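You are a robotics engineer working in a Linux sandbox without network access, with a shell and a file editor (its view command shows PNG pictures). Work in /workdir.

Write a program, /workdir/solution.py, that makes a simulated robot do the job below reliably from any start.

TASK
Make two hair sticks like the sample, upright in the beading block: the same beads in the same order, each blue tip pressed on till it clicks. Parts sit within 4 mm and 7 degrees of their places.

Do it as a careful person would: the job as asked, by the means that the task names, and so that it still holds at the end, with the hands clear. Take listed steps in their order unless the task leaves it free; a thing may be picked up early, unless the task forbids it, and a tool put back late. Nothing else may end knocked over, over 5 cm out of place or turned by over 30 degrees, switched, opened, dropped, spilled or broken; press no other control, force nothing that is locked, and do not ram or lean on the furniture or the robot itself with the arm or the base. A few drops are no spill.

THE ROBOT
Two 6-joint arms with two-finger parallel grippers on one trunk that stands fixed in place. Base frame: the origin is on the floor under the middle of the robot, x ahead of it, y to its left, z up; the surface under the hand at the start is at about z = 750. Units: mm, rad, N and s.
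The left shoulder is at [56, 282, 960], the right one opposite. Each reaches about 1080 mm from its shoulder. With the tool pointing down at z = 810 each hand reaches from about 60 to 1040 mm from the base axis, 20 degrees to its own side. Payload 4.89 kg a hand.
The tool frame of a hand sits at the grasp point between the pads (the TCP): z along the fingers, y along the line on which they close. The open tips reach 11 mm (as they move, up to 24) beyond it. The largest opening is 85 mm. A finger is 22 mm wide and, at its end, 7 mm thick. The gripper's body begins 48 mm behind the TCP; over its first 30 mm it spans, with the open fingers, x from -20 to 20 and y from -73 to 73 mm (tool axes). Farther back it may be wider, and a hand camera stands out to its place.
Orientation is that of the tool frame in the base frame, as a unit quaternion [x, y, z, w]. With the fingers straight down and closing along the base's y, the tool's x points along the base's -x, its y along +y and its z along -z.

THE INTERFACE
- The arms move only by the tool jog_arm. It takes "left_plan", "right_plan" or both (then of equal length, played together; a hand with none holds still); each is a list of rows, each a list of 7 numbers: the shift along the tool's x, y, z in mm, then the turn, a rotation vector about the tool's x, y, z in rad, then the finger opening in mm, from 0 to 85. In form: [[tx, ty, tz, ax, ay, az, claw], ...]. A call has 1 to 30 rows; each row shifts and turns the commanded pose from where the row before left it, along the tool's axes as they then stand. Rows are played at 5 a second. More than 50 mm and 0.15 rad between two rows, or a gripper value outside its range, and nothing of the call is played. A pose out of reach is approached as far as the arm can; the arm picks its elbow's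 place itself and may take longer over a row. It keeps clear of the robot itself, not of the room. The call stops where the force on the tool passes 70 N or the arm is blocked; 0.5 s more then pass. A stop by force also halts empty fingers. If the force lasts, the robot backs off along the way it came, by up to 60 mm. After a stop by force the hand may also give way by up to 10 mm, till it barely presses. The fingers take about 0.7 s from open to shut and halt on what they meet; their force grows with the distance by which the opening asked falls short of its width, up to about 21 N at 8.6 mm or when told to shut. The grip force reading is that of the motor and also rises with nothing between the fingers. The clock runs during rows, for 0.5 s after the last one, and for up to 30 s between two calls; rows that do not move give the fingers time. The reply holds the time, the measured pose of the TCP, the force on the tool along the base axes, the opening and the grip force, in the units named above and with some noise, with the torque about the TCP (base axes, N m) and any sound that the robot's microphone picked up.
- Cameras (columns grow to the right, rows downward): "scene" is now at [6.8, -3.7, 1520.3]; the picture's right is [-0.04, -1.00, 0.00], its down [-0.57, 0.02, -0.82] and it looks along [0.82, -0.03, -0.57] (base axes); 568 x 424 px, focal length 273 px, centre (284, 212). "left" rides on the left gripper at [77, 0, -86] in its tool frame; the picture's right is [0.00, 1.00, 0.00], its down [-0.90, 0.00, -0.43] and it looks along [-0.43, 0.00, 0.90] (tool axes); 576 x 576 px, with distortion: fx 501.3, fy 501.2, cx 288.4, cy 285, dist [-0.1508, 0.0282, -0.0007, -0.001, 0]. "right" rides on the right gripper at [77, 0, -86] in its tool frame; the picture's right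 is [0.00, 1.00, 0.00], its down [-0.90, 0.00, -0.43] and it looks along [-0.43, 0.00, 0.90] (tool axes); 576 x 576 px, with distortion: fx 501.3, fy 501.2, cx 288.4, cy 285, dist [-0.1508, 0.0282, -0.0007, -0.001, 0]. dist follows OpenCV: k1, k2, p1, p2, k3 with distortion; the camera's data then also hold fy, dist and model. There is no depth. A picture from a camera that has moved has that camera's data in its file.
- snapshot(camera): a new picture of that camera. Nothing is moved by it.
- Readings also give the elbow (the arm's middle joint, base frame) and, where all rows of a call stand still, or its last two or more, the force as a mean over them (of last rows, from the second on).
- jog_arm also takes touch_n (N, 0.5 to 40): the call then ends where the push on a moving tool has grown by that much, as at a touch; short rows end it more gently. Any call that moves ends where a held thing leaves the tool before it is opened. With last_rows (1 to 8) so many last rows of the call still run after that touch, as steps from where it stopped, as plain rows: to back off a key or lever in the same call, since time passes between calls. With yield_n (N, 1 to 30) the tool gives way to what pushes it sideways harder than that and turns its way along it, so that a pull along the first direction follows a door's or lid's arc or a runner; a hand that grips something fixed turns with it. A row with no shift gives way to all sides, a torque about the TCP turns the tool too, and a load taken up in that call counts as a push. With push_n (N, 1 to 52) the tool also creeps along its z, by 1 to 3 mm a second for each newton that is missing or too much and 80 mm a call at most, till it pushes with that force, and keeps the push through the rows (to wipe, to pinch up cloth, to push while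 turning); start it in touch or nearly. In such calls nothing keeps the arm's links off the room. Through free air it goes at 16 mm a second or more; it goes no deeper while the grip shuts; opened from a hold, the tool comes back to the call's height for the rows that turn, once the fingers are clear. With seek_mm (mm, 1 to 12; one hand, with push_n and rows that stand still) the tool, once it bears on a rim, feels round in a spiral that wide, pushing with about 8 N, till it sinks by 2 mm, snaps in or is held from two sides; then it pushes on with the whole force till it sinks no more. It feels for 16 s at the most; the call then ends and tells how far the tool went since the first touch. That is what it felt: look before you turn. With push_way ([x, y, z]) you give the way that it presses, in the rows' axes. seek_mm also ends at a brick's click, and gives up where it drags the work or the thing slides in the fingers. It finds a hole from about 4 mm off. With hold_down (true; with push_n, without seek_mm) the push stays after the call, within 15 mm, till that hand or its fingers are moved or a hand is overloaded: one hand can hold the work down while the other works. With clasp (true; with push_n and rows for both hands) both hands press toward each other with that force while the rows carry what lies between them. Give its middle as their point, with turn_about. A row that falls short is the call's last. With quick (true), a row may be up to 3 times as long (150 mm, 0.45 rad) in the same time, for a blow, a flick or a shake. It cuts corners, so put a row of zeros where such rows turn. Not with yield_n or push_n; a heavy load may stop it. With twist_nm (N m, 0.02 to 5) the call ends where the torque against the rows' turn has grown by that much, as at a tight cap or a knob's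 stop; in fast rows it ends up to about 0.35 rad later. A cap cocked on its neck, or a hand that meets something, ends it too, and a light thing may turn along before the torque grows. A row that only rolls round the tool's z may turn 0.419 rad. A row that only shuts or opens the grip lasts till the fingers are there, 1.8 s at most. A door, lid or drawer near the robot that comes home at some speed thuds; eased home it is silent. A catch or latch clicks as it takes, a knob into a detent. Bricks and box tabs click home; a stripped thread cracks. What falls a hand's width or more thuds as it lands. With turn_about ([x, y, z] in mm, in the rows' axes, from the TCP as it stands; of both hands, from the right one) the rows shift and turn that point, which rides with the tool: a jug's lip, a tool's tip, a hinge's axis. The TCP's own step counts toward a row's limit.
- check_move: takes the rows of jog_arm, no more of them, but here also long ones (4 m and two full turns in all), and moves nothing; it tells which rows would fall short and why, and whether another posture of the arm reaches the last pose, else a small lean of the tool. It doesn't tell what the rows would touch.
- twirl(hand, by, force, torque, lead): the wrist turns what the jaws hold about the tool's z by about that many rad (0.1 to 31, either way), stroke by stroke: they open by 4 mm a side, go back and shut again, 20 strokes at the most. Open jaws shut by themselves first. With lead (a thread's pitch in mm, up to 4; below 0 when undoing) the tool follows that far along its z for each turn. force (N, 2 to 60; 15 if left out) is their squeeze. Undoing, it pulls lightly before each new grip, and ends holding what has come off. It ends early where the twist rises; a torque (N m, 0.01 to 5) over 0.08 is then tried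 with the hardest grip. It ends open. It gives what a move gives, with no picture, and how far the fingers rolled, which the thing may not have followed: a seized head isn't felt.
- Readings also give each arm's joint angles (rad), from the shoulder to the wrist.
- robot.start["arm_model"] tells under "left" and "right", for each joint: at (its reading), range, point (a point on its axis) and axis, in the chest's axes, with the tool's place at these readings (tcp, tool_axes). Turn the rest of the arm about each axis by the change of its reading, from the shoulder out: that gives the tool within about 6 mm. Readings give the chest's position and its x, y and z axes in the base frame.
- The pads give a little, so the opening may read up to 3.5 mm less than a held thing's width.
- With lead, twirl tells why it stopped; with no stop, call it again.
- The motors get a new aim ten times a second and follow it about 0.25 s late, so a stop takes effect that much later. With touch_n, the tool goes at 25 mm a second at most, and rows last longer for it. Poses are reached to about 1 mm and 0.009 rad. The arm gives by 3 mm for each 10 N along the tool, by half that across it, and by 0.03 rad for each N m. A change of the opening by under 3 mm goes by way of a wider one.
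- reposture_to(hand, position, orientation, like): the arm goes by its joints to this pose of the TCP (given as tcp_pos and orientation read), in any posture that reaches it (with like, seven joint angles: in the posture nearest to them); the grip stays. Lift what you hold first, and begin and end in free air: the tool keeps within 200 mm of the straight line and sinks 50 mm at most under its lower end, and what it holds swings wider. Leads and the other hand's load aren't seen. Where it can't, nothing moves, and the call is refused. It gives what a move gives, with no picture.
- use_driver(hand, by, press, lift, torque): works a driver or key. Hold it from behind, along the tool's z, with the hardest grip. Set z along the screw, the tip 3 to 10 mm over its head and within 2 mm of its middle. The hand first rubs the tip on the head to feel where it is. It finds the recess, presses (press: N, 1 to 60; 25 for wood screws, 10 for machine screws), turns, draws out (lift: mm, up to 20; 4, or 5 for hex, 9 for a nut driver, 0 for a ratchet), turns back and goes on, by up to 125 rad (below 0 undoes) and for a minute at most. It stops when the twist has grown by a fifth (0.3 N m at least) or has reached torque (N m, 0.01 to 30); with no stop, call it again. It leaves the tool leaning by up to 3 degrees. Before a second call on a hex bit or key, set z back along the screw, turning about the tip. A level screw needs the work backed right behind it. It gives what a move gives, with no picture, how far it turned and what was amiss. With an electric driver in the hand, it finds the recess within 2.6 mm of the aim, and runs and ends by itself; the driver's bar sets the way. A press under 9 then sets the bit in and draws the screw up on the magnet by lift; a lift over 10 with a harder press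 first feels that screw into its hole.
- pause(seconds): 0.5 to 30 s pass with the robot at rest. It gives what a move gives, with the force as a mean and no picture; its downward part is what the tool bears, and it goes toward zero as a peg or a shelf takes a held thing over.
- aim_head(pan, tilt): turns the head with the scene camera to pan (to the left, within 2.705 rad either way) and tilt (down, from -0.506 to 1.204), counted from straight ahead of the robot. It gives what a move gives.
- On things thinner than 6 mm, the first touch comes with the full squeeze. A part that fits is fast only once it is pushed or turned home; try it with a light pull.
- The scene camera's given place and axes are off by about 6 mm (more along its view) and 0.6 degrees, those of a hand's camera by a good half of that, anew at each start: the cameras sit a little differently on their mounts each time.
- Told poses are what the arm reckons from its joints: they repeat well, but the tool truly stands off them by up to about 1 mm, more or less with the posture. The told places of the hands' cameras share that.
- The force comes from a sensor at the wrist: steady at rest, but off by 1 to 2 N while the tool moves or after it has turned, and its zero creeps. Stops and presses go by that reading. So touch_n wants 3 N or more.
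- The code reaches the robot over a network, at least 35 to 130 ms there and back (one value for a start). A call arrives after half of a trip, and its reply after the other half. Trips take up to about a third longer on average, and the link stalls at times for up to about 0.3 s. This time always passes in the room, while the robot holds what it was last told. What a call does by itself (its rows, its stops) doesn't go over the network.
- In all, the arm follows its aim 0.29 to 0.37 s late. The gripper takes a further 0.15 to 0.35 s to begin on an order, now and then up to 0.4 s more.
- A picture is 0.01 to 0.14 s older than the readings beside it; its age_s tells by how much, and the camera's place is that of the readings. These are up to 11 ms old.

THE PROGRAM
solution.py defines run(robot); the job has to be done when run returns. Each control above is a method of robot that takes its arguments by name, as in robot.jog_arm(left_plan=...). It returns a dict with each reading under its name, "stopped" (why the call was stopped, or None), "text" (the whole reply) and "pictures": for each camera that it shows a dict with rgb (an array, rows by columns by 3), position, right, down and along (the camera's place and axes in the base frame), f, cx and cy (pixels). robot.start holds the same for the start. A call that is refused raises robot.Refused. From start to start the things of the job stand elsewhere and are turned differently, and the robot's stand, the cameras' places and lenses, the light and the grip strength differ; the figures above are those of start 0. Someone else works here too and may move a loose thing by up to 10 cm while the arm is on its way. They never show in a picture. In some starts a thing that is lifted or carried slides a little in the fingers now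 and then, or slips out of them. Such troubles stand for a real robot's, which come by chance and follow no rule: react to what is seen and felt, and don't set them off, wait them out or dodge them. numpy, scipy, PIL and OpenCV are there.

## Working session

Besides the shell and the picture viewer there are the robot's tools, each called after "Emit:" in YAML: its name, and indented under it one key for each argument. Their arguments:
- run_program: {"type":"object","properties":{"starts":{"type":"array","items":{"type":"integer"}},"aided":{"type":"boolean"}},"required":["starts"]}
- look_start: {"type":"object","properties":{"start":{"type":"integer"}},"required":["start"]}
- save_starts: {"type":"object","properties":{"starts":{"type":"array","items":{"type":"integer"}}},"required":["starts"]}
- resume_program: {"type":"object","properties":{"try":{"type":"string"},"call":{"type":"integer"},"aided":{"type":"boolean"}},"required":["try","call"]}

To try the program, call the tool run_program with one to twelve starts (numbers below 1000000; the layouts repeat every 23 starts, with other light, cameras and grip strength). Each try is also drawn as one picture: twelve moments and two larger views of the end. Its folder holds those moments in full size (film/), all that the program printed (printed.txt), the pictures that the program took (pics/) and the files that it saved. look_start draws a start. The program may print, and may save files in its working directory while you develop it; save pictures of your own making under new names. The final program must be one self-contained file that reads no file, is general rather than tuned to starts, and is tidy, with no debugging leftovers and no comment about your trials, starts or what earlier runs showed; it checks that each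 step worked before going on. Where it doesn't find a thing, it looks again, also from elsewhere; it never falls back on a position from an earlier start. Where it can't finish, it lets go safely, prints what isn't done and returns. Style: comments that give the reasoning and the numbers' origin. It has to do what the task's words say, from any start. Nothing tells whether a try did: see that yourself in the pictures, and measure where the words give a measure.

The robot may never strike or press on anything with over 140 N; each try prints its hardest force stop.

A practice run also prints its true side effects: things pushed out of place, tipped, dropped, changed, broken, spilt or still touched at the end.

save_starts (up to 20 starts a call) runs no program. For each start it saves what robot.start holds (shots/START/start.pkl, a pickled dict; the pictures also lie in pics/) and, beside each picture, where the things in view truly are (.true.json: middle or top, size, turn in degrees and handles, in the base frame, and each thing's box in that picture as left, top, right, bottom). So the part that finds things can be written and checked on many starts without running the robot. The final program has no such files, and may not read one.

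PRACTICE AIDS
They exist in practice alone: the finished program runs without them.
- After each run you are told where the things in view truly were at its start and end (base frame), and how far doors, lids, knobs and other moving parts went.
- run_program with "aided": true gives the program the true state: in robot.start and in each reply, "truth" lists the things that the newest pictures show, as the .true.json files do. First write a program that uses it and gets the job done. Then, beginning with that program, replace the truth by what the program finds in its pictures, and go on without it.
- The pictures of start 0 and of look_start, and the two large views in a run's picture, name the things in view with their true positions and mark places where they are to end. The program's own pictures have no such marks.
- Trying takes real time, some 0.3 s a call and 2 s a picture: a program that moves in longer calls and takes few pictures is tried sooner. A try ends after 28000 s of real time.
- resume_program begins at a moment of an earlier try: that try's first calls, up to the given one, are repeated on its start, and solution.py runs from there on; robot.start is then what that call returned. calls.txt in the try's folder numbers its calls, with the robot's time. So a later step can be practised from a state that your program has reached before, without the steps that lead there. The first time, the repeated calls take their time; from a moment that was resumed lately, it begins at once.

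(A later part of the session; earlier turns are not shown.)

```bash
cd /workdir; cat src/j_job.py
```

```text
# ---------------------------------------------------------------------------
# Handling the parts
# ---------------------------------------------------------------------------
TOUCH = 4.0  # N; the force reading is off by up to 2 N while the tool moves
FAINT = 0.8  # clarity: a thing that is there gets 1 to 3, an empty place 0.3 or less
SNAP, HARDEST_PRESS = 10.0, 28.0  # N: what a tip needs to go on, and what it gets at the most


def check_hold(arm):
    if arm.shut:
        raise Setback(f"the {arm.held.kind.name} has slipped out of the fingers")


def let_go(arm):
    arm.held = None
    arm.set_claw(arm.gap + SLACK)


def take_hold(bench, part, station, terrain):
    """Close the fingers on a part that is meant for a station. Returns the grasp."""
    kind = part.kind
    grasp = plan_grasp(bench.arms, terrain, part, station, bench.terrain(without=station))
    if grasp is None:
        part.credit = 0.21  # so that its twin, if there is one, is tried next
        raise Setback(f"there is no room to grip the {kind.name} at {part.centre.round()}")
    arm = grasp.arm
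    bench.park(arm.other)
    arm.travel(bench.terrain(), grasp.above, grasp.axes, grasp.opening)
    # A last look: it may have been moved meanwhile, and from here the camera's errors matter least.
    seen = refind(part, arm.look())
    shift = seen.centre - part.centre
    if (seen.credit < 0.15 and seen.clarity < FAINT) or norm(shift) > 3.5:
        raise Setback(f"the {kind.name} is no longer where it was")
    grasp.position = target = grasp.position + shift
    up = unit(grasp.above - target)
    if arm.line(target + 5 * up, step=4, touch_n=TOUCH) or arm.line(target, step=1.2, touch_n=TOUCH):
        if (arm.position - target) @ up > 2:
            arm.line(grasp.above)
            raise Setback(f"the fingers met something above the {kind.name}")
        arm.line(arm.position + up)  # they grazed the ground, and need room to close
    centre = in_tool(seen, arm.position, arm.axes).centre * (1, 0, 1)  # the fingers will centre it
    arm.set_claw(0)
    gap = arm.gap
    if not -3.5 < gap - grasp.width < 2:  # the pads give by up to 3.5 mm
        arm.set_claw(grasp.opening)
        arm.line(grasp.above)
        raise Setback(f"the fingers closed to {gap:.1f} mm, which is not the {kind.name}")
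    arm.held = replace(grasp.held, centre=centre)
    return grasp


def pick(bench, part, station):
    """Take a part off the table and lift it a little. True if it can go in place as it is held."""
    grasp = take_hold(bench, part, station, bench.terrain(without=part))
    bench.loose.remove(part)
    grasp.arm.line(grasp.above, step=10)
    check_hold(grasp.arm)
    return grasp.final


def set_down(bench):
    """Put the held part on a free spot of the board."""
    arm, terrain = bench.holder, bench.terrain()
    seen = fit_held(arm.held, [arm.look()])
    if seen.clarity > FAINT:
        arm.held = seen
    position, axes = plan_set_down(arm, terrain, bench.free_spots(arm, terrain))
    arm.travel(terrain, position + Grasp.LIFT * UP, axes)
    if not arm.line(position + 4 * UP, step=4, touch_n=TOUCH):
        arm.line(position - 2 * UP, step=0.8, touch_n=TOUCH)
    check_hold(arm)
    held = arm.held
    bench.loose.append(Part(held.kind, arm.position + arm.axes @ held.centre, arm.axes @ held.axis, 9, 1))
    let_go(arm)
    arm.line(position + Grasp.LIFT * UP)


def sight_mouth(station, views):
    """Where pictures show a station's hole, or the end of its pin."""
    if not station.built:
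        holes, clarities = zip(*[fit_hole(view, station.hole) for view in views])
        if min(clarities) < 0.5 or norm(holes[0] - holes[-1]) > 3:
            raise Setback("the hole is not to be seen")
        return np.mean(holes, 0)
    pin, _ = fit_pin(views, station.hole, station.beads)
    if pin.clarity < FAINT:
        raise Setback("the pin is not to be seen")
    return pin.at(PIN_END.length / 2)


def line_up(bench, station):
    """Bring the held part upright to 3 mm above a station. Returns the mouth and how deep the hand can go."""
    arm, terrain, round_about = bench.holder, bench.terrain(), bench.terrain(without=station)
    name = arm.held.kind.name
    plan = plan_delivery(arm, round_about, station, arm.held)
    if plan is None:
        raise Setback(f"the {name} cannot be brought to its place as it is held")
    # Part and mouth are seen in the same pictures, with the tool turned as it will
    # stay, so the errors of the camera and of the arm cancel.
    views = []
    for lookout in sorted(plan.lookouts, key=lambda lookout: norm(lookout - arm.position)):
        arm.travel(terrain, lookout, plan.axes)
        views.append(arm.look())
    mouth = sight_mouth(station, views)
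    for tolerance in (0.8, 0.8, 1.1, 1.4):  # mm; the countersinks catch twice as much
        check_hold(arm)
        seen = fit_held(arm.held, views[-1:])
        if seen.clarity < FAINT:
            raise Setback(f"the {name} is not clearly seen in the fingers")
        arm.held = seen
        axes = arm.aim[1]
        upright = (axes @ seen.axis)[2] > np.cos(tolerance * (1.6 if seen.kind is STICK else 5) * DEG)
        axes = axes if upright else righted(axes, seen)
        position = over(mouth + 3 * UP, axes, seen)
        if upright and norm((position - arm.aim[0])[:2]) < tolerance:
            return mouth, plan.depth
        ends = position - np.outer([-8, plan.depth], UP)
        if not arm.can_stand(round_about, ends, np.array([axes] * 2), hand_points(arm.gap + SLACK), 3).all():
            raise Setback(f"the {name} has turned too far in the fingers")
        arm.line(position + 8 * UP, axes, step=12)
        arm.line(position, step=4, touch_n=TOUCH)
        views.append(arm.look())
    raise Setback(f"the {name} keeps sliding in the fingers")


def lower(arm, mouth, depth, step, touch=TOUCH):
    """Lower the held part until it is `depth` past a mouth or meets something. Returns how far it got."""
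    level = over(mouth, arm.axes, arm.held)
    arm.line(level - depth * UP, step=step, touch_n=touch)
    return level[2] - arm.position[2]


def slide_in(arm, mouth, depth):
    """Lower the held stick into a hole, or the held bead down a pin. True if it went in."""
    reached = lower(arm, mouth, 11, 1.0)
    if reached > 9:
        reached = lower(arm, mouth, depth, 3.0)
    return reached > (25 if arm.held.kind is STICK else 8)  # from there its own weight takes it home


def press_home(arm):
    """Press the held tip down until it has snapped on and bears on the beads. True if the snap was heard."""
    free, snapped = arm.force[2], False
    # The arm and the wrist give by some 6 mm for each 10 N, so the aim must go well past the seat.
    for _ in range(16):
        arm.line(arm.aim[0] - 1.5 * UP, step=0.8)
        snapped |= any(sound in arm.reply["text"] for sound in ("snap", "click"))
        if arm.force[2] - free > (SNAP if snapped else HARDEST_PRESS) or arm.shut:
            break
    arm.line(arm.position)  # takes the load off
    return snapped


def press_on(arm, mouth):
    """Press the held tip onto a pin. True if it went on, if only partly: lifting it would then lift the stick."""
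    lower(arm, mouth, -1, 1.0)
    if press_home(arm):
        return True
    arm.held = fit_held(arm.held, [arm.look()])
    return over(mouth, arm.axes, arm.held)[2] - arm.position[2] > 3


def press_again(bench, station, tip):
    """Take hold of a tip that sits on its pin without having snapped on, and press it home."""
    terrain = bench.terrain(without=station)
    terrain.add(station.hole, tip.bottom, 13)
    grasp = take_hold(bench, tip, station, terrain)
    press_home(grasp.arm)
    let_go(grasp.arm)
    grasp.arm.line(grasp.above, step=10)


def put_in_place(bench, station):
    """Put the held part on a station and let go of it."""
    arm = bench.holder
    kind = arm.held.kind
    mouth, depth = line_up(bench, station)
    clear = over(mouth + 14 * UP, arm.axes, arm.held)
    went_well = press_on(arm, mouth) if kind is TIP else slide_in(arm, mouth, min(depth, station.depth - 2))
    if went_well or arm.shut:
        station.in_doubt = True
        let_go(arm)
    arm.line(clear, step=10)
    if arm.held:
        raise Setback(f"the {kind.name} did not go in place")


def has_arrived(bench, station, kind):
    """Whether pictures show a part of a kind in place, on top of what a station had before."""
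    top = at_height(station.hole, PIN_Z)
    views = bench.side_views(top)
    if kind is TIP:
        return fit_upright_tip(views, top).genuine
    pin, last = fit_pin(views, station.hole, station.beads + [kind] * (kind in BEADS))
    return pin.clarity > FAINT if kind is STICK else last.clarity > 1.6  # the bare pin alone gives a bead up to 1.3


# ---------------------------------------------------------------------------
# The job
# ---------------------------------------------------------------------------
def insist(bench, tries, step, *arguments):
    """Carry out a step, with some more tries after setbacks."""
    for attempt in range(1, tries + 1):
        try:
            outcome = step(*arguments)
            bench.setbacks = 0
            return outcome
        except Setback as setback:
            bench.setbacks += 1
            if attempt == tries or isinstance(setback, Missing):
                raise
            print(f"Trying again: {setback}.")


def note_loss(bench):
    """If a part has slipped out of the fingers, open them and look where it fell."""
    arm = bench.holder
    if arm and arm.shut:
        kind, place = arm.held.kind, arm.position
        for station in bench.stations:  # it may have dropped right in place
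            station.in_doubt |= norm((station.hole - place)[:2]) < 30
        let_go(arm)
        bench.look_round(place, kind)


def add(bench, station, kind):
    """Get a part of a kind and put it on a station, going on from whatever an earlier try has left."""
    note_loss(bench)
    if bench.holder and bench.setbacks % 2 == 0:  # this hold keeps failing
        set_down(bench)
    if not (station.in_doubt and has_arrived(bench, station, kind)):
        station.in_doubt = False
        for _ in range(4):
            if not bench.holder and not pick(bench, bench.locate(kind), station):
                set_down(bench)
        if not bench.holder:
            raise Setback(f"the {kind.name} does not come to lie well")
        put_in_place(bench, station)
        if not has_arrived(bench, station, kind):
            raise Setback(f"the {kind.name} is not seen in its place")
    station.built.append(kind)
    station.in_doubt = False


def bring_forward(bench):
    """Move those parts into the open that standing sticks would shut in."""
    station = Station(bench.stations[0].hole, [STICK])
    settled = [part for part in bench.loose if part.kind is STICK]
    note_loss(bench)
    for _ in range(20):
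        if bench.holder:
            set_down(bench)
            settled.append(bench.loose[-1])
        guess = next((part for part in bench.loose if part not in settled and part.genuine
                      and norm(part.centre - bench.on_jig(50, 0)) < 140), None)
        if guess is None:
            return
        settled.append(guess)
        grasp = plan_grasp(bench.arms, bench.terrain(without=guess, finished=True), guess, station, bench.terrain())
        if not (grasp and grasp.final) and (part := bench.examine(guess)):
            pick(bench, part, station)


def inspect(bench, station, order):
    """Compare a finished stick with the sample. A tip that is not home is pressed again."""
    top = at_height(station.hole, bench.sample[2])
    tip, beads = read_stick(bench.side_views(top), top)
    if tip.centre[2] > top[2] + 2.5:  # it snaps 3 mm above its seat
        press_again(bench, station, tip)
        raise Setback("its tip stood higher than the sample's")
    if beads != order:
        raise Setback("its beads are seen as: " + ", ".join(kind.name for kind in beads))


def empty_hands(bench):
    note_loss(bench)
    if bench.holder:
        set_down(bench)


def make_sticks(bench):
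    """Do the job as far as it can be done. Returns what is not done, and why."""
    insist(bench, 3, bench.set_up)
    insist(bench, 3, bench.survey)
    insist(bench, 3, bench.find_sample)
    order = insist(bench, 4, bench.read_sample)
    print("The sample, from the collar up:", ", ".join(kind.name for kind in order))
    try:
        insist(bench, 6, bring_forward, bench)
    except Setback as setback:
        print(f"Going on: {setback}.")
    steps = [(station, STICK) for station in bench.stations]
    steps += itertools.product(bench.stations, order + [TIP])
    undone = {}
    for station, kind in steps:
        if station.name not in undone:  # one stick's trouble does not hold up the other
            try:
                insist(bench, 3, empty_hands, bench)
                insist(bench, 10, add, bench, station, kind)
                if kind is TIP:
                    insist(bench, 4, inspect, bench, station, order)
            except Setback as setback:
                undone[station.name] = setback
    return undone


def run(robot):
    bench = Bench(robot)
    try:
        undone = make_sticks(bench)
    except Setback as setback:
        undone = {"both hair sticks": setback}
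    endings = {"emptying the hands": (empty_hands, bench)}
    endings.update({f"parking the {arm.name} arm": (bench.park, arm) for arm in bench.arms})
    for what, ending in endings.items():
        try:
            insist(bench, 3, *ending)
        except Setback as setback:
            undone[what] = setback
    for what, why in undone.items():
        print(f"Not done: {what}: {why}.")
    if not undone:
        print("Both hair sticks stand finished in the block.")
```

```bash
cd /workdir; cat src/c_view.py src/d_block.py src/f_terrain.py
```

```text
# ---------------------------------------------------------------------------
# Pictures
# ---------------------------------------------------------------------------
RED, GREEN, BLUE, YELLOW, WHITE, BRASS, BROWN = np.array(
    [(190, 32, 45), (35, 150, 62), (38, 42, 160), (205, 195, 40), (220, 220, 220),
     (150, 122, 45), (130, 88, 62)], np.float32)


def likeness(colour, rgb):
    """From 0 to 1: how much pixels look like a colour, in light or in shade."""
    grey = rgb.mean(-1, keepdims=True)
    tint, wanted = (rgb - grey) / (grey + 6), colour / colour.mean() - 1
    if norm(wanted) < 0.1:  # white differs from grey by its brightness alone
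        return np.clip(1.6 - 5 * norm(tint), 0, 1) * grey[..., 0] / 255
    amount = tint @ wanted / norm(wanted)
    astray = np.sqrt(np.maximum(dot(tint, tint) - amount ** 2, 0))
    return np.clip(1.3 * (amount - 1.5 * astray) / norm(wanted), 0, 1)


def sample(image, pixels):
    """The image's values at pixel positions of any shape; 0 outside of it."""
    flat = pixels.reshape(-1, 2).astype(np.float32)
    padded = np.pad(flat, ((0, -len(flat) % 1024), (0, 0)))  # remap wants a map of modest width
    values = cv2.remap(image, padded.reshape(-1, 1024, 2), None, cv2.INTER_LINEAR)
    return values.reshape(len(padded), -1)[:len(flat)].reshape(pixels.shape[:-1] + image.shape[2:])


def blur(image, sigma):
    return cv2.GaussianBlur(image.astype(np.float32), (0, 0), sigma)


class View:
    """One picture of a hand camera, with its geometry."""

    def __init__(self, picture, arm):
        self.rgb = (picture["rgb"] * arm.balance).astype(np.float32)
        self.gap = arm.gap
        self.focal = np.array([picture["f"], picture.get("fy", picture["f"])])
        self.middle = np.array([picture["cx"], picture["cy"]])
        self.distortion = np.array(picture.get("dist", np.zeros(5)), float)
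        self.told_axes = turn(rotvec(np.array([picture[k] for k in ("right", "down", "along")], float)))
        # The place is reckoned from the tool's reading, so that what is seen is where the tool finds it.
        self.tool_position, self.tool_axes = arm.position, self.told_axes.T @ CAMERA_AXES
        self.told_place = self.tool_position + self.tool_axes @ CAMERA_PLACE
        self.set_mount(arm.mount)
        self.blurred = {}
        self.of_held_part = False

    def set_mount(self, mount):
        """Correct the told pose by a shift and a turn, both in the camera's own axes."""
        self.place = self.told_place + mount[:3] @ self.told_axes
        self.axes = turn(mount[3:]).T @ self.told_axes

    def from_tool(self):
        """The same picture with its geometry in the tool frame, where a held thing stands still."""
        view = copy.copy(self)
        view.unhidden, view.of_held_part = self.unhidden, True
        view.place, view.axes = (self.place - self.tool_position) @ self.tool_axes, self.axes @ self.tool_axes
        return view

    def lens(self, local):
        """Pixels of points given in the camera's axes (OpenCV's distortion model)."""
        depth = np.maximum(local[..., 2], 1.0)
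        x, y = np.clip(local[..., 0] / depth, -2, 2), np.clip(local[..., 1] / depth, -2, 2)
        k1, k2, p1, p2, k3 = self.distortion
        r2 = np.minimum(x * x + y * y, 1.2)  # past the picture's corners the polynomial folds back
        radial = 1 + r2 * (k1 + r2 * (k2 + r2 * k3))
        bent = [x * radial + 2 * p1 * x * y + p2 * (r2 + 2 * x * x),
                y * radial + 2 * p2 * x * y + p1 * (r2 + 2 * y * y)]
        return np.stack(bent, -1) * self.focal + self.middle

    def project(self, points):
        return self.lens((points - self.place) @ self.axes.T)

    def on_plane(self, pixels, z):
        """Where the pixels' rays meet the level z."""
        pixels = np.asarray(pixels, float)
        bent = ((pixels - self.middle) / self.focal).reshape(-1, 1, 2)
        flat = cv2.undistortPoints(bent, np.eye(3), self.distortion)[:, 0]
        rays = np.c_[flat, np.ones(len(flat))] @ self.axes
        reach = (z - self.place[2]) / np.minimum(rays[:, 2], -1e-3)
        return (self.place + rays * reach[:, None]).reshape(pixels.shape[:-1] + (3,))

    def scale(self, point):
        """Pixels per mm at a point."""
        return self.focal[0] / norm(point - self.place)

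    @cached_property
    def unhidden(self):
        """1 where the picture shows the room, 0 on the hand's own fingers."""
        mask = np.ones(self.rgb.shape[:2], np.uint8)
        tips, rest = hand_boxes(self.gap)
        for box in tips + rest[:6]:
            corners = (np.stack(grid(*box), -1) - CAMERA_PLACE) @ CAMERA_AXES.T
            pixels = self.project(self.told_place + corners @ self.told_axes)
            cv2.fillConvexPoly(mask, cv2.convexHull(pixels.astype(np.int32)), 0)
        return cv2.erode(mask, np.ones((11, 11), np.uint8), borderValue=0)

    def shows(self, points):
        return sample(self.unhidden, self.project(points)) > 0

    def colours(self, points, sigma=0.6):
        """The colours at points, from the picture blurred by about `sigma` pixels."""
        return sample(self.soft(sigma), self.project(points))

    def soft(self, sigma, colour=None):
        """The picture, or its likeness to a colour, blurred by about `sigma` pixels."""
        level = max(round(2 * np.log2(sigma)), -1)
        key = level, None if colour is None else tuple(colour)
        if key not in self.blurred:
            sharp = self.rgb if colour is None else likeness(colour, self.soft(0.7))
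            self.blurred[key] = blur(sharp, 2 ** (level / 2))
        return self.blurred[key]


class Edge:
    """What a picture shows on both sides of some curves, `width` pixels off, piece by piece."""

    def __init__(self, view, curves, width):
        pixels = view.project(curves)
        middle = (pixels[..., 1:, :] + pixels[..., :-1, :]) / 2
        aside = unit(np.diff(pixels, axis=-2))[..., ::-1] * (width, -width)
        self.view, self.sigma = view, 0.6 * width
        self.left, self.right = middle + aside, middle - aside
        self.shown = sample(view.unhidden, middle)

    def step(self, colour=None):
        """Left less right: in colour, or in likeness to a colour."""
        image = self.view.soft(self.sigma, colour)
        return sample(image, self.left) - sample(image, self.right)

    @property
    def strength(self):
        """Grows slowly with the contrast, so that faint and strong edges both have a say."""
        return np.log1p((norm(self.step()) / 12) ** 2) / 2  # the grain is a few grey levels

    def mean(self, values):
        """The mean along each curve, over the pieces that the fingers do not hide."""
        return (values * self.shown).sum(-1) / (self.shown.sum(-1) + 1)


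def circle(centres, axes, radius, pieces=24):
    """Closed circles round unit axes, as curves."""
    first = across(np.array([0.8, 0.59, 0.11]), axes)  # any direction will do that is not the axis
    angle = np.linspace(0, 2 * np.pi, pieces + 1)[:, None]
    return centres[..., None, :] + radius * (np.cos(angle) * first[..., None, :]
                                             + np.sin(angle) * np.cross(axes, first)[..., None, :])


def climb(score, start, spread, rounds=8, tries=160):
    """Maximise a score of stacked vectors by drawing round the best ones so far."""
    dice = np.random.default_rng(0)
    middle, scatter = np.asarray(start, float), np.diag(np.square(spread, dtype=float))
    for _ in range(rounds):
        trials = dice.multivariate_normal(middle, scatter, tries)
        steps = trials[np.argsort(-score(trials))[:tries // 10]] - middle
        middle = middle + steps.mean(0)
        scatter = 0.2 * scatter + 0.8 * steps.T @ steps / len(steps)
    return middle, float(score(middle[None])[0])


# ---------------------------------------------------------------------------
# The block, and the cameras' calibration on it
# ---------------------------------------------------------------------------
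LIGHT_WOOD = np.array([1.08, 1.0, 0.79])  # the block's red : green : blue


def is_light_wood(rgb):
    """Generous, since a camera's colour cast is worth some 10 % in each channel."""
    green = rgb[..., 1:2]
    return (abs(rgb - green * LIGHT_WOOD) < 0.19 * green * LIGHT_WOOD).all(-1) & (rgb[..., 1] > 70)


def spot_holes(view):
    """Roughly where a picture shows two dark spots in light wood, a hole's pitch apart; or None."""
    x, y = np.meshgrid(np.arange(350.0, 1150), np.arange(-550.0, 550), indexing="ij")
    points = np.stack([x, y, np.full_like(x, BLOCK_Z)], -1)
    top = view.colours(points)
    grey, wood = top.mean(-1), (is_light_wood(top) & view.shows(points)).astype(np.float32)
    radius = np.hypot(*np.mgrid[-18:19, -18:19])
    ring = ((radius > 10) & (radius <= 18)).astype(np.float32)
    ring /= ring.sum()
    darkness = 1 - blur(grey, 2) / (cv2.filter2D(grey, -1, ring) + 1)
    peaks = (darkness == cv2.dilate(darkness, np.ones((15, 15)))) & (cv2.filter2D(wood, -1, ring) > 0.8)
    pairs = []
    for a, b in itertools.combinations(np.argwhere(peaks & (darkness > 0.25)), 2):
        between = np.linspace(a, b, 12)[2:-2].astype(int)
        if abs(norm(a - b) - HOLE_PITCH) < 7 and wood[tuple(between.T)].all():
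            pairs.append((darkness[tuple(a)] + darkness[tuple(b)], points[tuple(a)], points[tuple(b)]))
    return np.array(max(pairs, key=lambda pair: pair[0])[1:]) if pairs else None


def fit_hole(view, near):
    """The centre of a hole's mouth, from both rims of its countersink, and how clear they are."""
    centre = np.array(near, float)
    for width, spread in ((1.2, 2.0), (0.4, 0.5)):
        def score(centres):
            rims = np.stack([circle(centres - depth * UP, UP, radius, 40) for radius, depth in HOLE_RIMS])
            edge = Edge(view, rims, max(width * view.scale(centre), 1))
            return edge.mean(edge.strength).mean(0)
        centre, clarity = climb(score, centre, [spread, spread, 0], 5)
    return centre, clarity


def see_holes(view):
    """The centres of both holes, the right one first; None unless both are clear."""
    spots = spot_holes(view)
    if spots is None:
        return None
    holes, clarities = zip(*[fit_hole(view, spot) for spot in sorted(spots, key=lambda spot: spot[1])])
    return np.array(holes) if min(clarities) > 0.75 else None  # an open hole gets 1 to 2


def solve_mount(seen):
    """Solve for a camera's seat on the hand and the holes' true places together.

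    `seen` holds (view, the two holes as that view has them). A wrong seat makes
    the holes seem to wander as the hand turns.
    """
    pixels = [view.project(holes) for view, holes in seen]

    def holes_of(guess):
        return np.c_[guess[6:10].reshape(2, 2), [guess[10]] * 2]

    def misfit(guess):
        # Each term is divided by its expected error; the seat's are the robot's specification.
        terms = [guess[:3] / 3.0, guess[3:6] / (0.35 * DEG), [(guess[10] - BLOCK_Z) / 0.7],
                 [(norm(guess[6:8] - guess[8:10]) - HOLE_PITCH) / 0.05]]
        for (view, holes), found in zip(seen, pixels):
            view.set_mount(guess[:6])
            terms.append((view.project(holes_of(guess)) - found).ravel() / view.scale(holes[0]) / 0.2)
        return np.concatenate(terms)

    first = np.mean([holes for _, holes in seen], 0)[:, :2].ravel()
    solved = least_squares(misfit, np.r_[np.zeros(6), first, BLOCK_Z], loss="soft_l1", x_scale="jac")
    return solved.x[:6], holes_of(solved.x), 0.2 * solved.fun[8:].std()


# ---------------------------------------------------------------------------
# What the arms must keep clear of
# ---------------------------------------------------------------------------
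def widen(heights, radius):
    return cv2.dilate(heights, cv2.getStructuringElement(cv2.MORPH_ELLIPSE, (2 * radius + 1,) * 2))


class Terrain:
    """The height of everything within the arms' reach, on a 1 mm grid.

    With heights alone, the way straight up from a free pose is always free.
    """
    CORNER = np.array([200.0, -800.0])
    SHAPE = (1100, 1600)

    def __init__(self, heights):
        self.heights = np.broadcast_to(heights, self.SHAPE).astype(np.float32, order="C")
        self.widened = {}

    def add(self, corners, top, radius=0.0):
        """Raise the ground to `top` within `radius` of the convex hull of some points."""
        mask = np.zeros(self.SHAPE, np.uint8)
        cells = np.round(np.atleast_2d(corners)[:, :2] - self.CORNER)[:, ::-1].astype(np.int32)
        hull = cv2.convexHull(np.ascontiguousarray(cells))
        cv2.fillConvexPoly(mask, hull, 1)
        if radius:
            cv2.polylines(mask, [np.repeat(hull, 2, 0)], True, 1, int(round(2 * radius)))
        self.heights = np.maximum(self.heights, mask * np.float32(top))
        self.widened.clear()

    def scatter(self, points, radius):
        """Raise the ground to each of many points, `radius` round it."""
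        spots = np.zeros(self.SHAPE, np.float32)
        np.maximum.at(spots, self.cells(points), points[:, 2])
        self.heights = np.maximum(self.heights, widen(spots, radius))
        self.widened.clear()

    def cells(self, points):
        index = np.clip(np.rint(points[..., :2] - self.CORNER).astype(int), 0, np.array(self.SHAPE) - 1)
        return index[..., 0], index[..., 1]

    def headroom(self, points, margin):
        """How far points lie above all that is within `margin` of them sideways."""
        if margin not in self.widened:
            self.widened[margin] = widen(self.heights, margin)
        return points[..., 2] - self.widened[margin][self.cells(points)]


def relief(views, ground, top):
    """Points on whatever stands on the ground, by matching pictures taken side by side.

    Each picture is laid flat on the table. A point above the table then lies
    differently in each, by a shift and a scale that tell its height. It counts where
    that height fits far better than the bare ground does, and its neighbours agree.
    """
    middle = np.mean([view.on_plane(view.middle, TABLE_Z) for view in views], 0)
    cell = 2 / views[0].scale(middle)
    beneath = TABLE_Z * (1 - np.linspace(0.15, 1, 12) ** 2)  # past the table's edge, down to the floor
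    levels = np.r_[TABLE_Z, BOARD_Z, beneath, np.arange(TABLE_Z - 2 * cell, top, 2 * cell)]
    corner = middle - (160 * cell, 160 * cell, 0)
    on_table = corner + cell * np.stack([*np.meshgrid(range(320), range(320)), np.zeros((320, 320))], -1)
    # Local contrast on a log scale does not depend on the exposure. Hidden pixels are NaN.
    flats = [np.where(view.shows(on_table)[..., None],
                      np.log((view.colours(on_table, 1) + 20) / (view.colours(on_table, 5) + 20)), np.nan)
             for view in views]
    patch = np.ones((3, 3), np.uint8)
    clouds = []
    for view, own in zip(views, flats):
        slope = (view.place - on_table) / (view.place[2] - TABLE_Z)
        costs = np.zeros((len(levels), 320, 320), np.float32)
        for (k, z), (other, theirs) in itertools.product(enumerate(levels), zip(views, flats)):
            if other is not view:
                t, u = ((z - TABLE_Z) / (v.place[2] - TABLE_Z) for v in (view, other))
                shift = (t * (view.place - corner) - u * (other.place - corner))[:2] / cell
                moved = cv2.warpAffine(theirs, np.c_[(1 - t) * np.eye(2), shift] / (1 - u), (320, 320),
                                       flags=cv2.INTER_LINEAR | cv2.WARP_INVERSE_MAP, borderValue=np.nan)
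                costs[k] += blur(cv2.transform(abs(moved - own), np.ones((1, 3)) / 3), 1.5) / (len(views) - 1)
        bare = np.min([cost + (ground.headroom(on_table + (z - TABLE_Z) * slope, 1) > 0.5)
                       for z, cost in zip(levels, costs) if z <= BOARD_Z], 0)
        costs = np.nan_to_num(costs, nan=1.0)
        height = levels[costs.argmin(0)]
        sure = cv2.erode((costs.min(0) < 0.55 * bare - 0.003).astype(np.uint8), patch) > 0
        sure &= cv2.morphologyEx(height, cv2.MORPH_GRADIENT, patch) < 5 * cell
        clouds.append((on_table + (height - TABLE_Z)[..., None] * slope)[sure])
    confirmed = [cloud[KDTree(np.concatenate(clouds[:n] + clouds[n + 1:])).query(cloud)[0] < 2.5 * cell]
                 for n, cloud in enumerate(clouds)]
    points = np.concatenate(confirmed)
    room = ground.headroom(points, 4 if cell < 1.2 else 10)  # matching fattens all edges
    on_block = points[:, 2] - ground.headroom(points, 14) > BLOCK_Z - 1  # its streaky grain matches badly
    return points[np.where(on_block, points[:, 2] > BLOCK_Z + 25, room > 3 * cell)]
```

```bash
cd /workdir; cat src/e_parts.py
```

```text
# ---------------------------------------------------------------------------
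# Beads, tips and sticks: their shapes, and fitting these to pictures
# ---------------------------------------------------------------------------
@dataclass(eq=False)
class Kind:
    """A kind of part: a body of revolution in one colour."""
    name: str
    colour: np.ndarray
    profile: np.ndarray  # (height above the centre, radius)
    bored_ends: tuple = ()  # 1 is the upper end, -1 the lower
    dots: np.ndarray = None  # the colour of the dots round its waist
    grip: float = 0.0  # the height at which it is widest, and is held

    @property
    def radius(self):
        return self.profile[:, 1].max()

    @property
    def length(self):
        return np.ptp(self.profile[:, 0])

    def extent(self, axes, directions):
        """How far the body reaches from its centre in some directions."""
        along = dot(directions, axes)
        sideways = np.sqrt(np.maximum(dot(directions, directions) - along ** 2, 0))
        return (np.stack([along, sideways], -1) @ self.profile.T).max(-1)


def bead(name, colour, dots, width, length):
    """Every bead is a barrel whose flat faces are three quarters as wide as its waist."""
    level = np.linspace(-1, 1, 9)
    return Kind(name, colour, np.c_[level * length / 2, (1 - level ** 2 / 4) * width / 2], (1, -1), dots)


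BEADS = [bead("red bead", RED, YELLOW, 20, 14), bead("white bead", WHITE, BLUE, 24, 10),
         bead("green bead", GREEN, WHITE, 18, 15), bead("yellow bead", YELLOW, RED, 15, 12)]
TIP = Kind("blue tip", BLUE, np.array([(-9.5, 5.7), (-6.5, 6.6), (-2.9, 7.0), (1.0, 6.6), (3.8, 5.7),
                                       (6.7, 4.1), (9.5, 1.3)]), (-1,), grip=-2.5)
STICK = Kind("stick", BROWN, np.array([(0, 1.3), (6, 2.3), (36, 4.0), (94, 4.0), (97, 6.8), (109.9, 6.8),
                                       (110, 2.5), (169, 2.5)]) - (STICK_LENGTH / 2, 0), grip=20.0)
# Three convex pieces of a stick, which fix its place lengthwise.
POINT = Kind("point", BROWN, np.array([(-3, 1.3), (3, 2.3)]))
COLLAR = Kind("collar", BROWN, np.array([(-8, 4.0), (-5, 6.8), (7.4, 6.8), (8, 6.2)]))
PIN_END = Kind("pin", BRASS, np.array([(-4, 2.5), (2.4, 2.5), (4, 1.3)]))
BORE_RIMS = [(4.1, 0.0, 0.25), (2.85, 1.2, 0.5)]  # the countersink's edges: radius, depth, weight in a fit


@dataclass(eq=False)
class Part:
    """A thing's pose. The axis runs toward the end that is to be on top; a bead's runs either way."""
    kind: Kind
    centre: np.ndarray
    axis: np.ndarray
    clarity: float = 0.0  # see match
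    credit: float = 0.0  # see judged

    @property
    def promise(self):
        """How sure it is that this is a part. Much is white, so a white bead must show its bore or dots too."""
        return (self.clarity - (1.8 if self.kind.colour is WHITE else 0.6)) * np.clip(self.credit, 0, 0.6)

    @property
    def genuine(self):
        """In close pictures beads and tips promise 0.35 to 1.3, sticks 0.25 to 0.6."""
        return self.promise > 0.19

    def overlaps(self, other):
        """Whether two sightings are of the same thing. Sticks go by their pins, which are seen best."""
        height, within = (COLLAR_END / 2, 25) if self.kind is STICK else (0, 13)
        return self.kind is other.kind and norm((self.at(height) - other.at(height))[:2]) < within

    def at(self, height):
        """The point on the axis that far above the centre."""
        return self.centre + np.multiply.outer(height, self.axis)

    @property
    def surface(self):
        """Points all over the part."""
        heights = np.linspace(-0.5, 0.5, int(self.kind.length / 2.5) + 1) * self.kind.length
        radii = np.interp(heights, *self.kind.profile.T)
        return circle(self.at(heights), self.axis, radii[:, None, None], 16).reshape(-1, 3)

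    @property
    def bottom(self):
        return self.centre[2] - self.kind.extent(self.axis, -UP)

    @property
    def top(self):
        return self.centre[2] + self.kind.extent(self.axis, UP)


def outline(kind, view, centres, axes):
    """A part's silhouette for a stack of poses, as closed curves with the part on their left."""
    distance = norm(centres - view.place)
    sight = (centres - view.place) / distance[:, None]
    lengthwise = across(axes + 1e-6, sight)
    plane = np.stack([lengthwise, np.cross(lengthwise, sight)], 1)
    normals, rays = (heading(np.linspace(0, 2 * np.pi, count))[:, :2] for count in (33, 37))
    # The tangent planes pass through the camera, so they lean toward it.
    tangents = kind.extent(axes[:, None], normals @ plane - (sight * kind.radius / distance[:, None])[:, None])
    reach = (tangents[:, None] / np.maximum(rays @ normals.T, 1e-3)).min(-1)
    return centres[:, None] + reach[..., None] * (rays @ plane)


def match(kind, views, centres, axes, width):
    """How well poses of a part explain the pictures, seen `width` mm to each side of its edges."""
    if kind is STICK:
        return (0.75 * match_stick(views, centres + STICK_LENGTH / 2 * axes, axes, width, STICK_LENGTH, [])
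                + 0.25 * match(POINT, views, centres - (STICK_LENGTH - POINT.length) / 2 * axes, axes, width))
    total = 0
    for view in views:
        pixels = max(width * view.scale(centres[0]), 0.8)
        edge = Edge(view, outline(kind, view, centres, axes), pixels)
        shaded = view.of_held_part and kind.colour is WHITE  # between the fingers, white turns dark grey
        total += edge.mean(edge.strength + (0.5 if shaded else 2) * edge.step(kind.colour))
        toward = unit(view.place - centres)
        end = np.sign(dot(axes, toward))
        open_to_view = np.isin(end, kind.bored_ends) * np.clip(2 * abs(dot(axes, toward)) - 0.6, 0, 1)
        for radius, depth, weight in BORE_RIMS:
            rim = circle(centres + (end * (kind.length / 2 - depth))[:, None] * axes, axes, radius, 16)
            edge = Edge(view, rim, pixels)
            total += weight * open_to_view * edge.mean(edge.strength - 0.7)  # a missing bore counts against
        if view.of_held_part and kind in BEADS:
            total += open_to_view * match_face(kind, view, centres, end[:, None] * axes, pixels)
        if kind.dots is not None:
            waist = circle(centres, axes, kind.radius, 48)
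            facing = np.clip(2 * dot(unit(waist - centres[:, None]), toward[:, None]) - 0.7, 0, 1)
            on_dot = sample(view.soft(0.7 * view.scale(centres[0]), kind.dots), view.project(waist))
            total += 12 * (facing * on_dot).mean(-1)
    return total / len(views)


def match_face(kind, view, centres, axes, pixels):
    """What tells the tilt of a bead right before the camera: its face's rim, and the far end of its bore."""
    face = Edge(view, circle(centres + kind.length / 2 * axes, axes, kind.profile[0, 1]), pixels)
    radius, depth, _ = BORE_RIMS[1]
    half = (kind.length / 2 - depth) * axes
    rim = circle(centres - half, axes, radius, 16)
    rays = view.place - rim
    at_near_end = rim + rays * (2 * norm(half)[:, None] / (dot(rays, axes[:, None]) + 1e-6))[..., None]
    in_sight = np.clip(1 + 3 * (radius - norm(at_near_end - (centres + half)[:, None])), 0, 1)
    far = Edge(view, rim, pixels)
    return 0.7 * face.mean(face.strength) + 0.4 * far.mean(far.strength * in_sight[:, 1:])


def uppermost(beads):
    """The kind of the last thing on a pin, and how far its centre lies under the pin's end."""
    last = beads[-1] if beads else COLLAR
    return last, STICK_LENGTH - COLLAR_END - sum(kind.length for kind in beads) + last.length / 2


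def match_stick(views, ends, axes, width, length, beads):
    """As match, for the last `length` mm of a stick whose pin ends at `ends`."""
    last, depth = uppermost(beads)
    total = match(last, views, ends - depth * axes, axes, max(width, 0.6 * bool(beads)))  # beads have some play
    if not views[0].of_held_part:  # a held stick's pin runs out of the picture
        total = total / 2 + match(PIN_END, views, ends - PIN_END.length / 2 * axes, axes, width)
    depths = np.linspace(2, length - 1, 24)
    radii = np.interp(STICK_LENGTH / 2 - depths, *STICK.profile.T)[:, None]
    spine = ends[:, None] - depths[:, None] * axes[:, None]
    for view, side in itertools.product(views, (1, -1)):
        aside = side * unit(np.cross(axes, ends - view.place))[:, None]
        edge = Edge(view, spine + radii * aside, max(width * view.scale(ends[0]), 0.8))
        step = np.where(depths[1:] < STICK_LENGTH - COLLAR_END, edge.step(BRASS), edge.step(BROWN))
        total += edge.mean(edge.strength + side * step) / (2 * len(views))
    return total / 2.5


def refine(part, views, width, shift, swing, rounds=6, expected=None):
    """Improve a pose that may be off by about `shift` mm and `swing` rad.

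    What the pictures leave open is settled by the expected pose, if there is one.
    """
    first = across(np.array([0.8, 0.59, 0.11]), part.axis)
    sideways = np.array([first, np.cross(part.axis, first)])

    def score(trials):
        centres, axes = trials[:, :3], unit(part.axis + trials[:, 3:] @ sideways)
        fits = match(part.kind, views, centres, axes, width)
        if expected is not None:
            fits -= 0.06 * (np.log1p((norm(centres - expected.centre) / 1.5) ** 2)
                            + np.log1p((norm(axes - expected.axis) / 0.08) ** 2))
            if part.kind is not STICK:  # one picture hardly tells its distance
                fits -= 0.007 * ((centres - expected.centre) @ unit(expected.centre - views[0].place)) ** 2
        return fits

    best, clarity = climb(score, [*part.centre, 0, 0], [*np.broadcast_to(shift, 3), swing, swing], rounds, 100)
    return Part(part.kind, best[:3], unit(part.axis + best[3:] @ sideways), clarity)


def judged(part, views):
    """The part with its credit: how clearly its colour fills its outline and ends there.

    True parts get 0.4 to 1, painted look-alikes about 0.
    """
    values = []
    for view in views:
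        if part.kind is STICK:  # judged by its pin, since its wood is much like the table's
            colour, hubs = BRASS, part.at(np.linspace(COLLAR_END + 8, STICK_LENGTH - 3, 30) - STICK_LENGTH / 2)
            spokes = np.outer([1, -1] * 15, PIN_END.radius * unit(np.cross(part.axis, part.centre - view.place)))
        else:
            colour, hubs = part.kind.colour, part.centre
            spokes = outline(part.kind, view, part.centre[None], part.axis[None])[0] - hubs
        inside = np.concatenate([hubs + 0.6 * spokes, hubs + 0.75 * spokes])
        outside = hubs + spokes + 1.6 * unit(spokes)
        if view.shows(inside).mean() > 0.7 and view.shows(outside).mean() > 0.3:
            inner, outer = (sample(view.soft(0.7, colour), view.project(points[view.shows(points)]))
                            for points in (inside, outside))
            values.append(np.percentile(inner, 25) - np.percentile(outer, 65))
    boost = 2 if part.kind.colour is WHITE else 1  # the grey board is itself half white
    return replace(part, credit=boost * float(np.median(values or [0])))


def fit_part(kind, views, near, thorough=True):
    """The pose of a part that lies within a few mm of a place, however it is turned."""
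    rank = np.arange(300) + 0.5  # directions spread evenly along a spiral; a bead needs only the upper half
    rise = 1 - rank / (150 if kind is TIP else 300)
    axes = heading(2.4 * rank) * np.sqrt(1 - rise ** 2)[:, None] + rise[:, None] * UP
    scores = match(kind, views, np.tile(near, (len(axes), 1)), axes, 1.0)
    if not thorough:
        return judged(refine(Part(kind, near, axes[np.argmax(scores)]), views, 0.9, 1.0, 0.15, 4), views)
    starts = [UP, axes[np.argmax(scores - 100 * (abs(rise) > 0.08))]]  # standing and lying are likeliest
    for _ in range(3):
        closeness = axes @ np.transpose(starts)
        tried = (closeness if kind is TIP else abs(closeness)).max(1) > np.cos(30 * DEG)
        starts.append(axes[np.argmax(scores - 100 * tried)])
    fits = [refine(refine(Part(kind, near, axis), views, 0.9, (0.8, 0.8, 1.8), 0.1, 4), views, 0.4, 0.25, 0.08, 4)
            for axis in starts]
    return judged(refine(max(fits, key=lambda fit: fit.clarity), views, 0.35, 0.15, 0.03), views)


def fit_held(expected, views):
    """The pose of a part in the fingers, in the tool frame. It may have slid from where it was."""
    views = [view.from_tool() for view in views]
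    kind = expected.kind
    swing = 3 / kind.length
    # It can slide between the pads, and pivot about the line on which they close.
    along, aside, angle = grid(np.arange(-9, 10, 1.5), [0] if kind is STICK else np.arange(-9, 10, 1.5),
                               np.arange(-0.3, 0.3, 0.01) if kind is STICK else np.arange(-0.8, 0.9, 0.2))
    axes = turn(np.outer(angle, (0, 1, 0))) @ expected.axis
    pivot = ((0, 0, 19) - expected.centre) @ expected.axis
    centres = expected.at(pivot + along) + np.outer(aside, np.cross(expected.axis, (0, 1, 0))) - pivot * axes
    best = np.argmax(match(kind, views, centres, axes, 1.0))
    slid = refine(Part(kind, centres[best], axes[best]), views, 0.8, 0.6, swing / 2, 4, expected)
    fits = [refine(start, views, 0.35, 0.4, swing / 3, 9, expected) for start in (expected, slid)]
    fit = max(fits, key=lambda fit: fit.clarity)
    if kind is STICK:  # all depends on its point
        fit.clarity = min(fit.clarity, match(POINT, views, fit.at([(POINT.length - kind.length) / 2]),
                                             fit.axis[None], 0.4)[0])
    return fit


def refind(part, view):
    """The part as one more picture shows it: shifted sideways at the most."""
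    for width, shift in ((0.9, 1.0), (0.4, 0.3)):
        part = refine(part, [view], width, (shift, shift, 0), 0)
    return judged(part, [view])


def fit_pin(views, hole, beads):
    """The end of the pin that stands in a hole, and the last thing on it, as parts."""
    pivot = hole - 5 * UP  # the stick rocks about the hole's narrow mouth
    expected = end = at_height(hole, PIN_Z)
    for width, spread in ((1.0, 1.5), (0.35, 0.35)):
        def score(ends):
            bare = PIN_Z - STACK_Z - sum(kind.length for kind in beads)
            return (match_stick(views, ends, unit(ends - pivot), width, bare, beads)
                    - 0.04 * np.log1p((norm(ends - expected) / 1.5) ** 2))
        end, clarity = climb(score, end, [spread] * 3, 6)
    axis = unit(end - pivot)
    last, depth = uppermost(beads)
    pin = Part(PIN_END, end - PIN_END.length / 2 * axis, axis, clarity)
    return pin, refine(Part(last, end - depth * axis, axis), views, 0.5, 0.3, 0, 3)


def fit_upright_tip(views, near):
    """The tip that sits on a stick within a centimetre or so of a place."""
    tip = Part(TIP, near, UP)
    for width, shift in ((2.5, 6.0), (0.9, 1.2), (0.4, 0.3)):
        tip = refine(tip, views, width, shift, 0)
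    return judged(tip, views)


# ---------------------------------------------------------------------------
# Finding things in pictures
# ---------------------------------------------------------------------------
def patches(view, colour):
    """Convex outlines of patches of a colour, for strict and for lax ideas of that colour."""
    alike = view.soft(0.7, colour) * view.unhidden
    for threshold in np.arange(0.3, 0.96, 0.06):
        mask = (alike > threshold).astype(np.uint8)
        for contour in cv2.findContours(mask, cv2.RETR_LIST, cv2.CHAIN_APPROX_SIMPLE)[0]:
            if cv2.contourArea(contour, oriented=True) < -40:  # neither a speck nor a hole's edge
                yield cv2.convexHull(contour)


def blobs(kind, view, z):
    """Pixels of compact patches that have a kind's colour and, at the level z, its size."""
    found = []
    for hull in patches(view, kind.colour):
        moments = cv2.moments(hull)
        pixel = np.array([moments["m10"], moments["m01"]]) / moments["m00"]
        radius = kind.radius * view.scale(view.on_plane(pixel, z))
        size = moments["m00"] / (np.pi * radius ** 2)
        if 0.5 < size < 1.9 and cv2.minEnclosingCircle(hull)[1] < 1.75 * radius:
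            found.append((abs(size - 1.05), pixel, radius))
    kept = []
    for _, pixel, radius in sorted(found, key=lambda blob: blob[0]):
        if all(norm(pixel - other) > radius for other in kept):
            kept.append(pixel)
    return kept


def triangulate(views, pixels):
    """The point nearest to the rays of a pixel in each view."""
    rays = [unit(view.on_plane(pixel, 0) - view.place) for view, pixel in zip(views, pixels)]
    squares = [np.eye(3) - np.outer(ray, ray) for ray in rays]
    return np.linalg.solve(sum(squares), sum(square @ view.place for square, view in zip(squares, views)))


def sightings(kind, views, low, high):
    """Places between two levels where patches of a kind's colour line up in two pictures or more."""
    middle = (low + high) / 2
    seen = [(view, pixel) for view in views for pixel in blobs(kind, view, low)]
    found = []
    for (view_a, a), (view_b, b) in itertools.combinations(seen, 2):
        if view_a is not view_b and norm(view_a.on_plane(a, middle) - view_b.on_plane(b, middle)) < (high - low) / 2:
            place = triangulate([view_a, view_b], [a, b])
            agree = {view: pixel for view, pixel in seen if norm(view.project(place) - pixel) < 3 * view.scale(place)}
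            if len(agree) > 1:
                found.append((len(agree), triangulate(agree, agree.values())))
    kept = []
    for _, place in sorted(found, key=lambda sighting: -sighting[0]):
        if low < place[2] < high and all(norm((place - other)[:2]) > kind.radius for other in kept):
            kept.append(place)
    return kept


def lying_sticks(views):
    """Sticks, found by their brass pins."""
    pin = STICK_LENGTH - COLLAR_END
    sticks, tried = [], []
    for view in views:
        for hull in patches(view, BRASS):
            corners = view.on_plane(hull[:, 0], BOARD_Z + 10)
            middle, sides, angle = cv2.minAreaRect(corners[:, :2].astype(np.float32))
            middle = at_height(middle, BOARD_Z + 10)
            showing = [v for v in views if v.shows(corners).all()]
            if (abs(max(sides) - pin) > 12 or min(sides) > 9 or len(showing) < 2
                    or any(norm(middle - other) < 12 for other in tried)):
                continue
            tried.append(middle)
            along = heading(np.radians(angle + 90 * (sides[1] > sides[0])))
            way, rise = grid((1, -1), np.arange(-16, 30, 2))
            axes = np.outer(way, along)
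            centres = middle + np.outer(rise, unit(view.place - middle)) - COLLAR_END / 2 * axes
            best = np.argmax(match(STICK, showing, centres, axes, 1.5))
            rough = refine(Part(STICK, centres[best], axes[best]), showing, 1.2, 1.5, 0.04, 8)
            sticks.append(judged(refine(rough, showing, 0.45, 0.4, 0.008, 8), showing))
    return sticks


def loose_parts(kind, views, jig, thorough):
    """Whatever may be a part of a kind, lying on the table or on the jig."""
    if kind is STICK:
        return lying_sticks(views)
    parts = []
    for place in sightings(kind, views, TABLE_Z - 6, BLOCK_Z + 22):
        showing = [view for view in views if view.shows(place)]
        if showing and jig.headroom(place, 6) < 26:
            parts.append(fit_part(kind, showing, place, thorough))
    return parts


def read_stick(views, place):
    """The tip of an upright beaded stick near a place, and the beads under it from the bottom up."""
    tip = fit_upright_tip(views, place)
    if not tip.genuine:
        raise Setback(f"no blue tip is seen near {place.round()}")
    beads, level = [], tip.at(-TIP.length / 2)
    while True:
        alike = {kind: [] for kind in BEADS}
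        for kind, view in itertools.product(BEADS, views):
            waist = circle(level - 0.5 * kind.length * UP, UP, kind.radius, 48)
            waist = waist[(waist - level) @ across(view.place - level, UP) > 0.6 * kind.radius]
            band = np.concatenate([waist - 2.5 * UP, waist, waist + 2.5 * UP])
            alike[kind].append(np.median(likeness(kind.colour, view.colours(band))))
        kind = max(BEADS, key=lambda kind: np.mean(alike[kind]))
        if np.mean(alike[kind]) < 0.25 or level[2] - kind.length < STACK_Z - 5:
            return tip, beads
        beads.insert(0, kind)
        level = level - kind.length * UP
```

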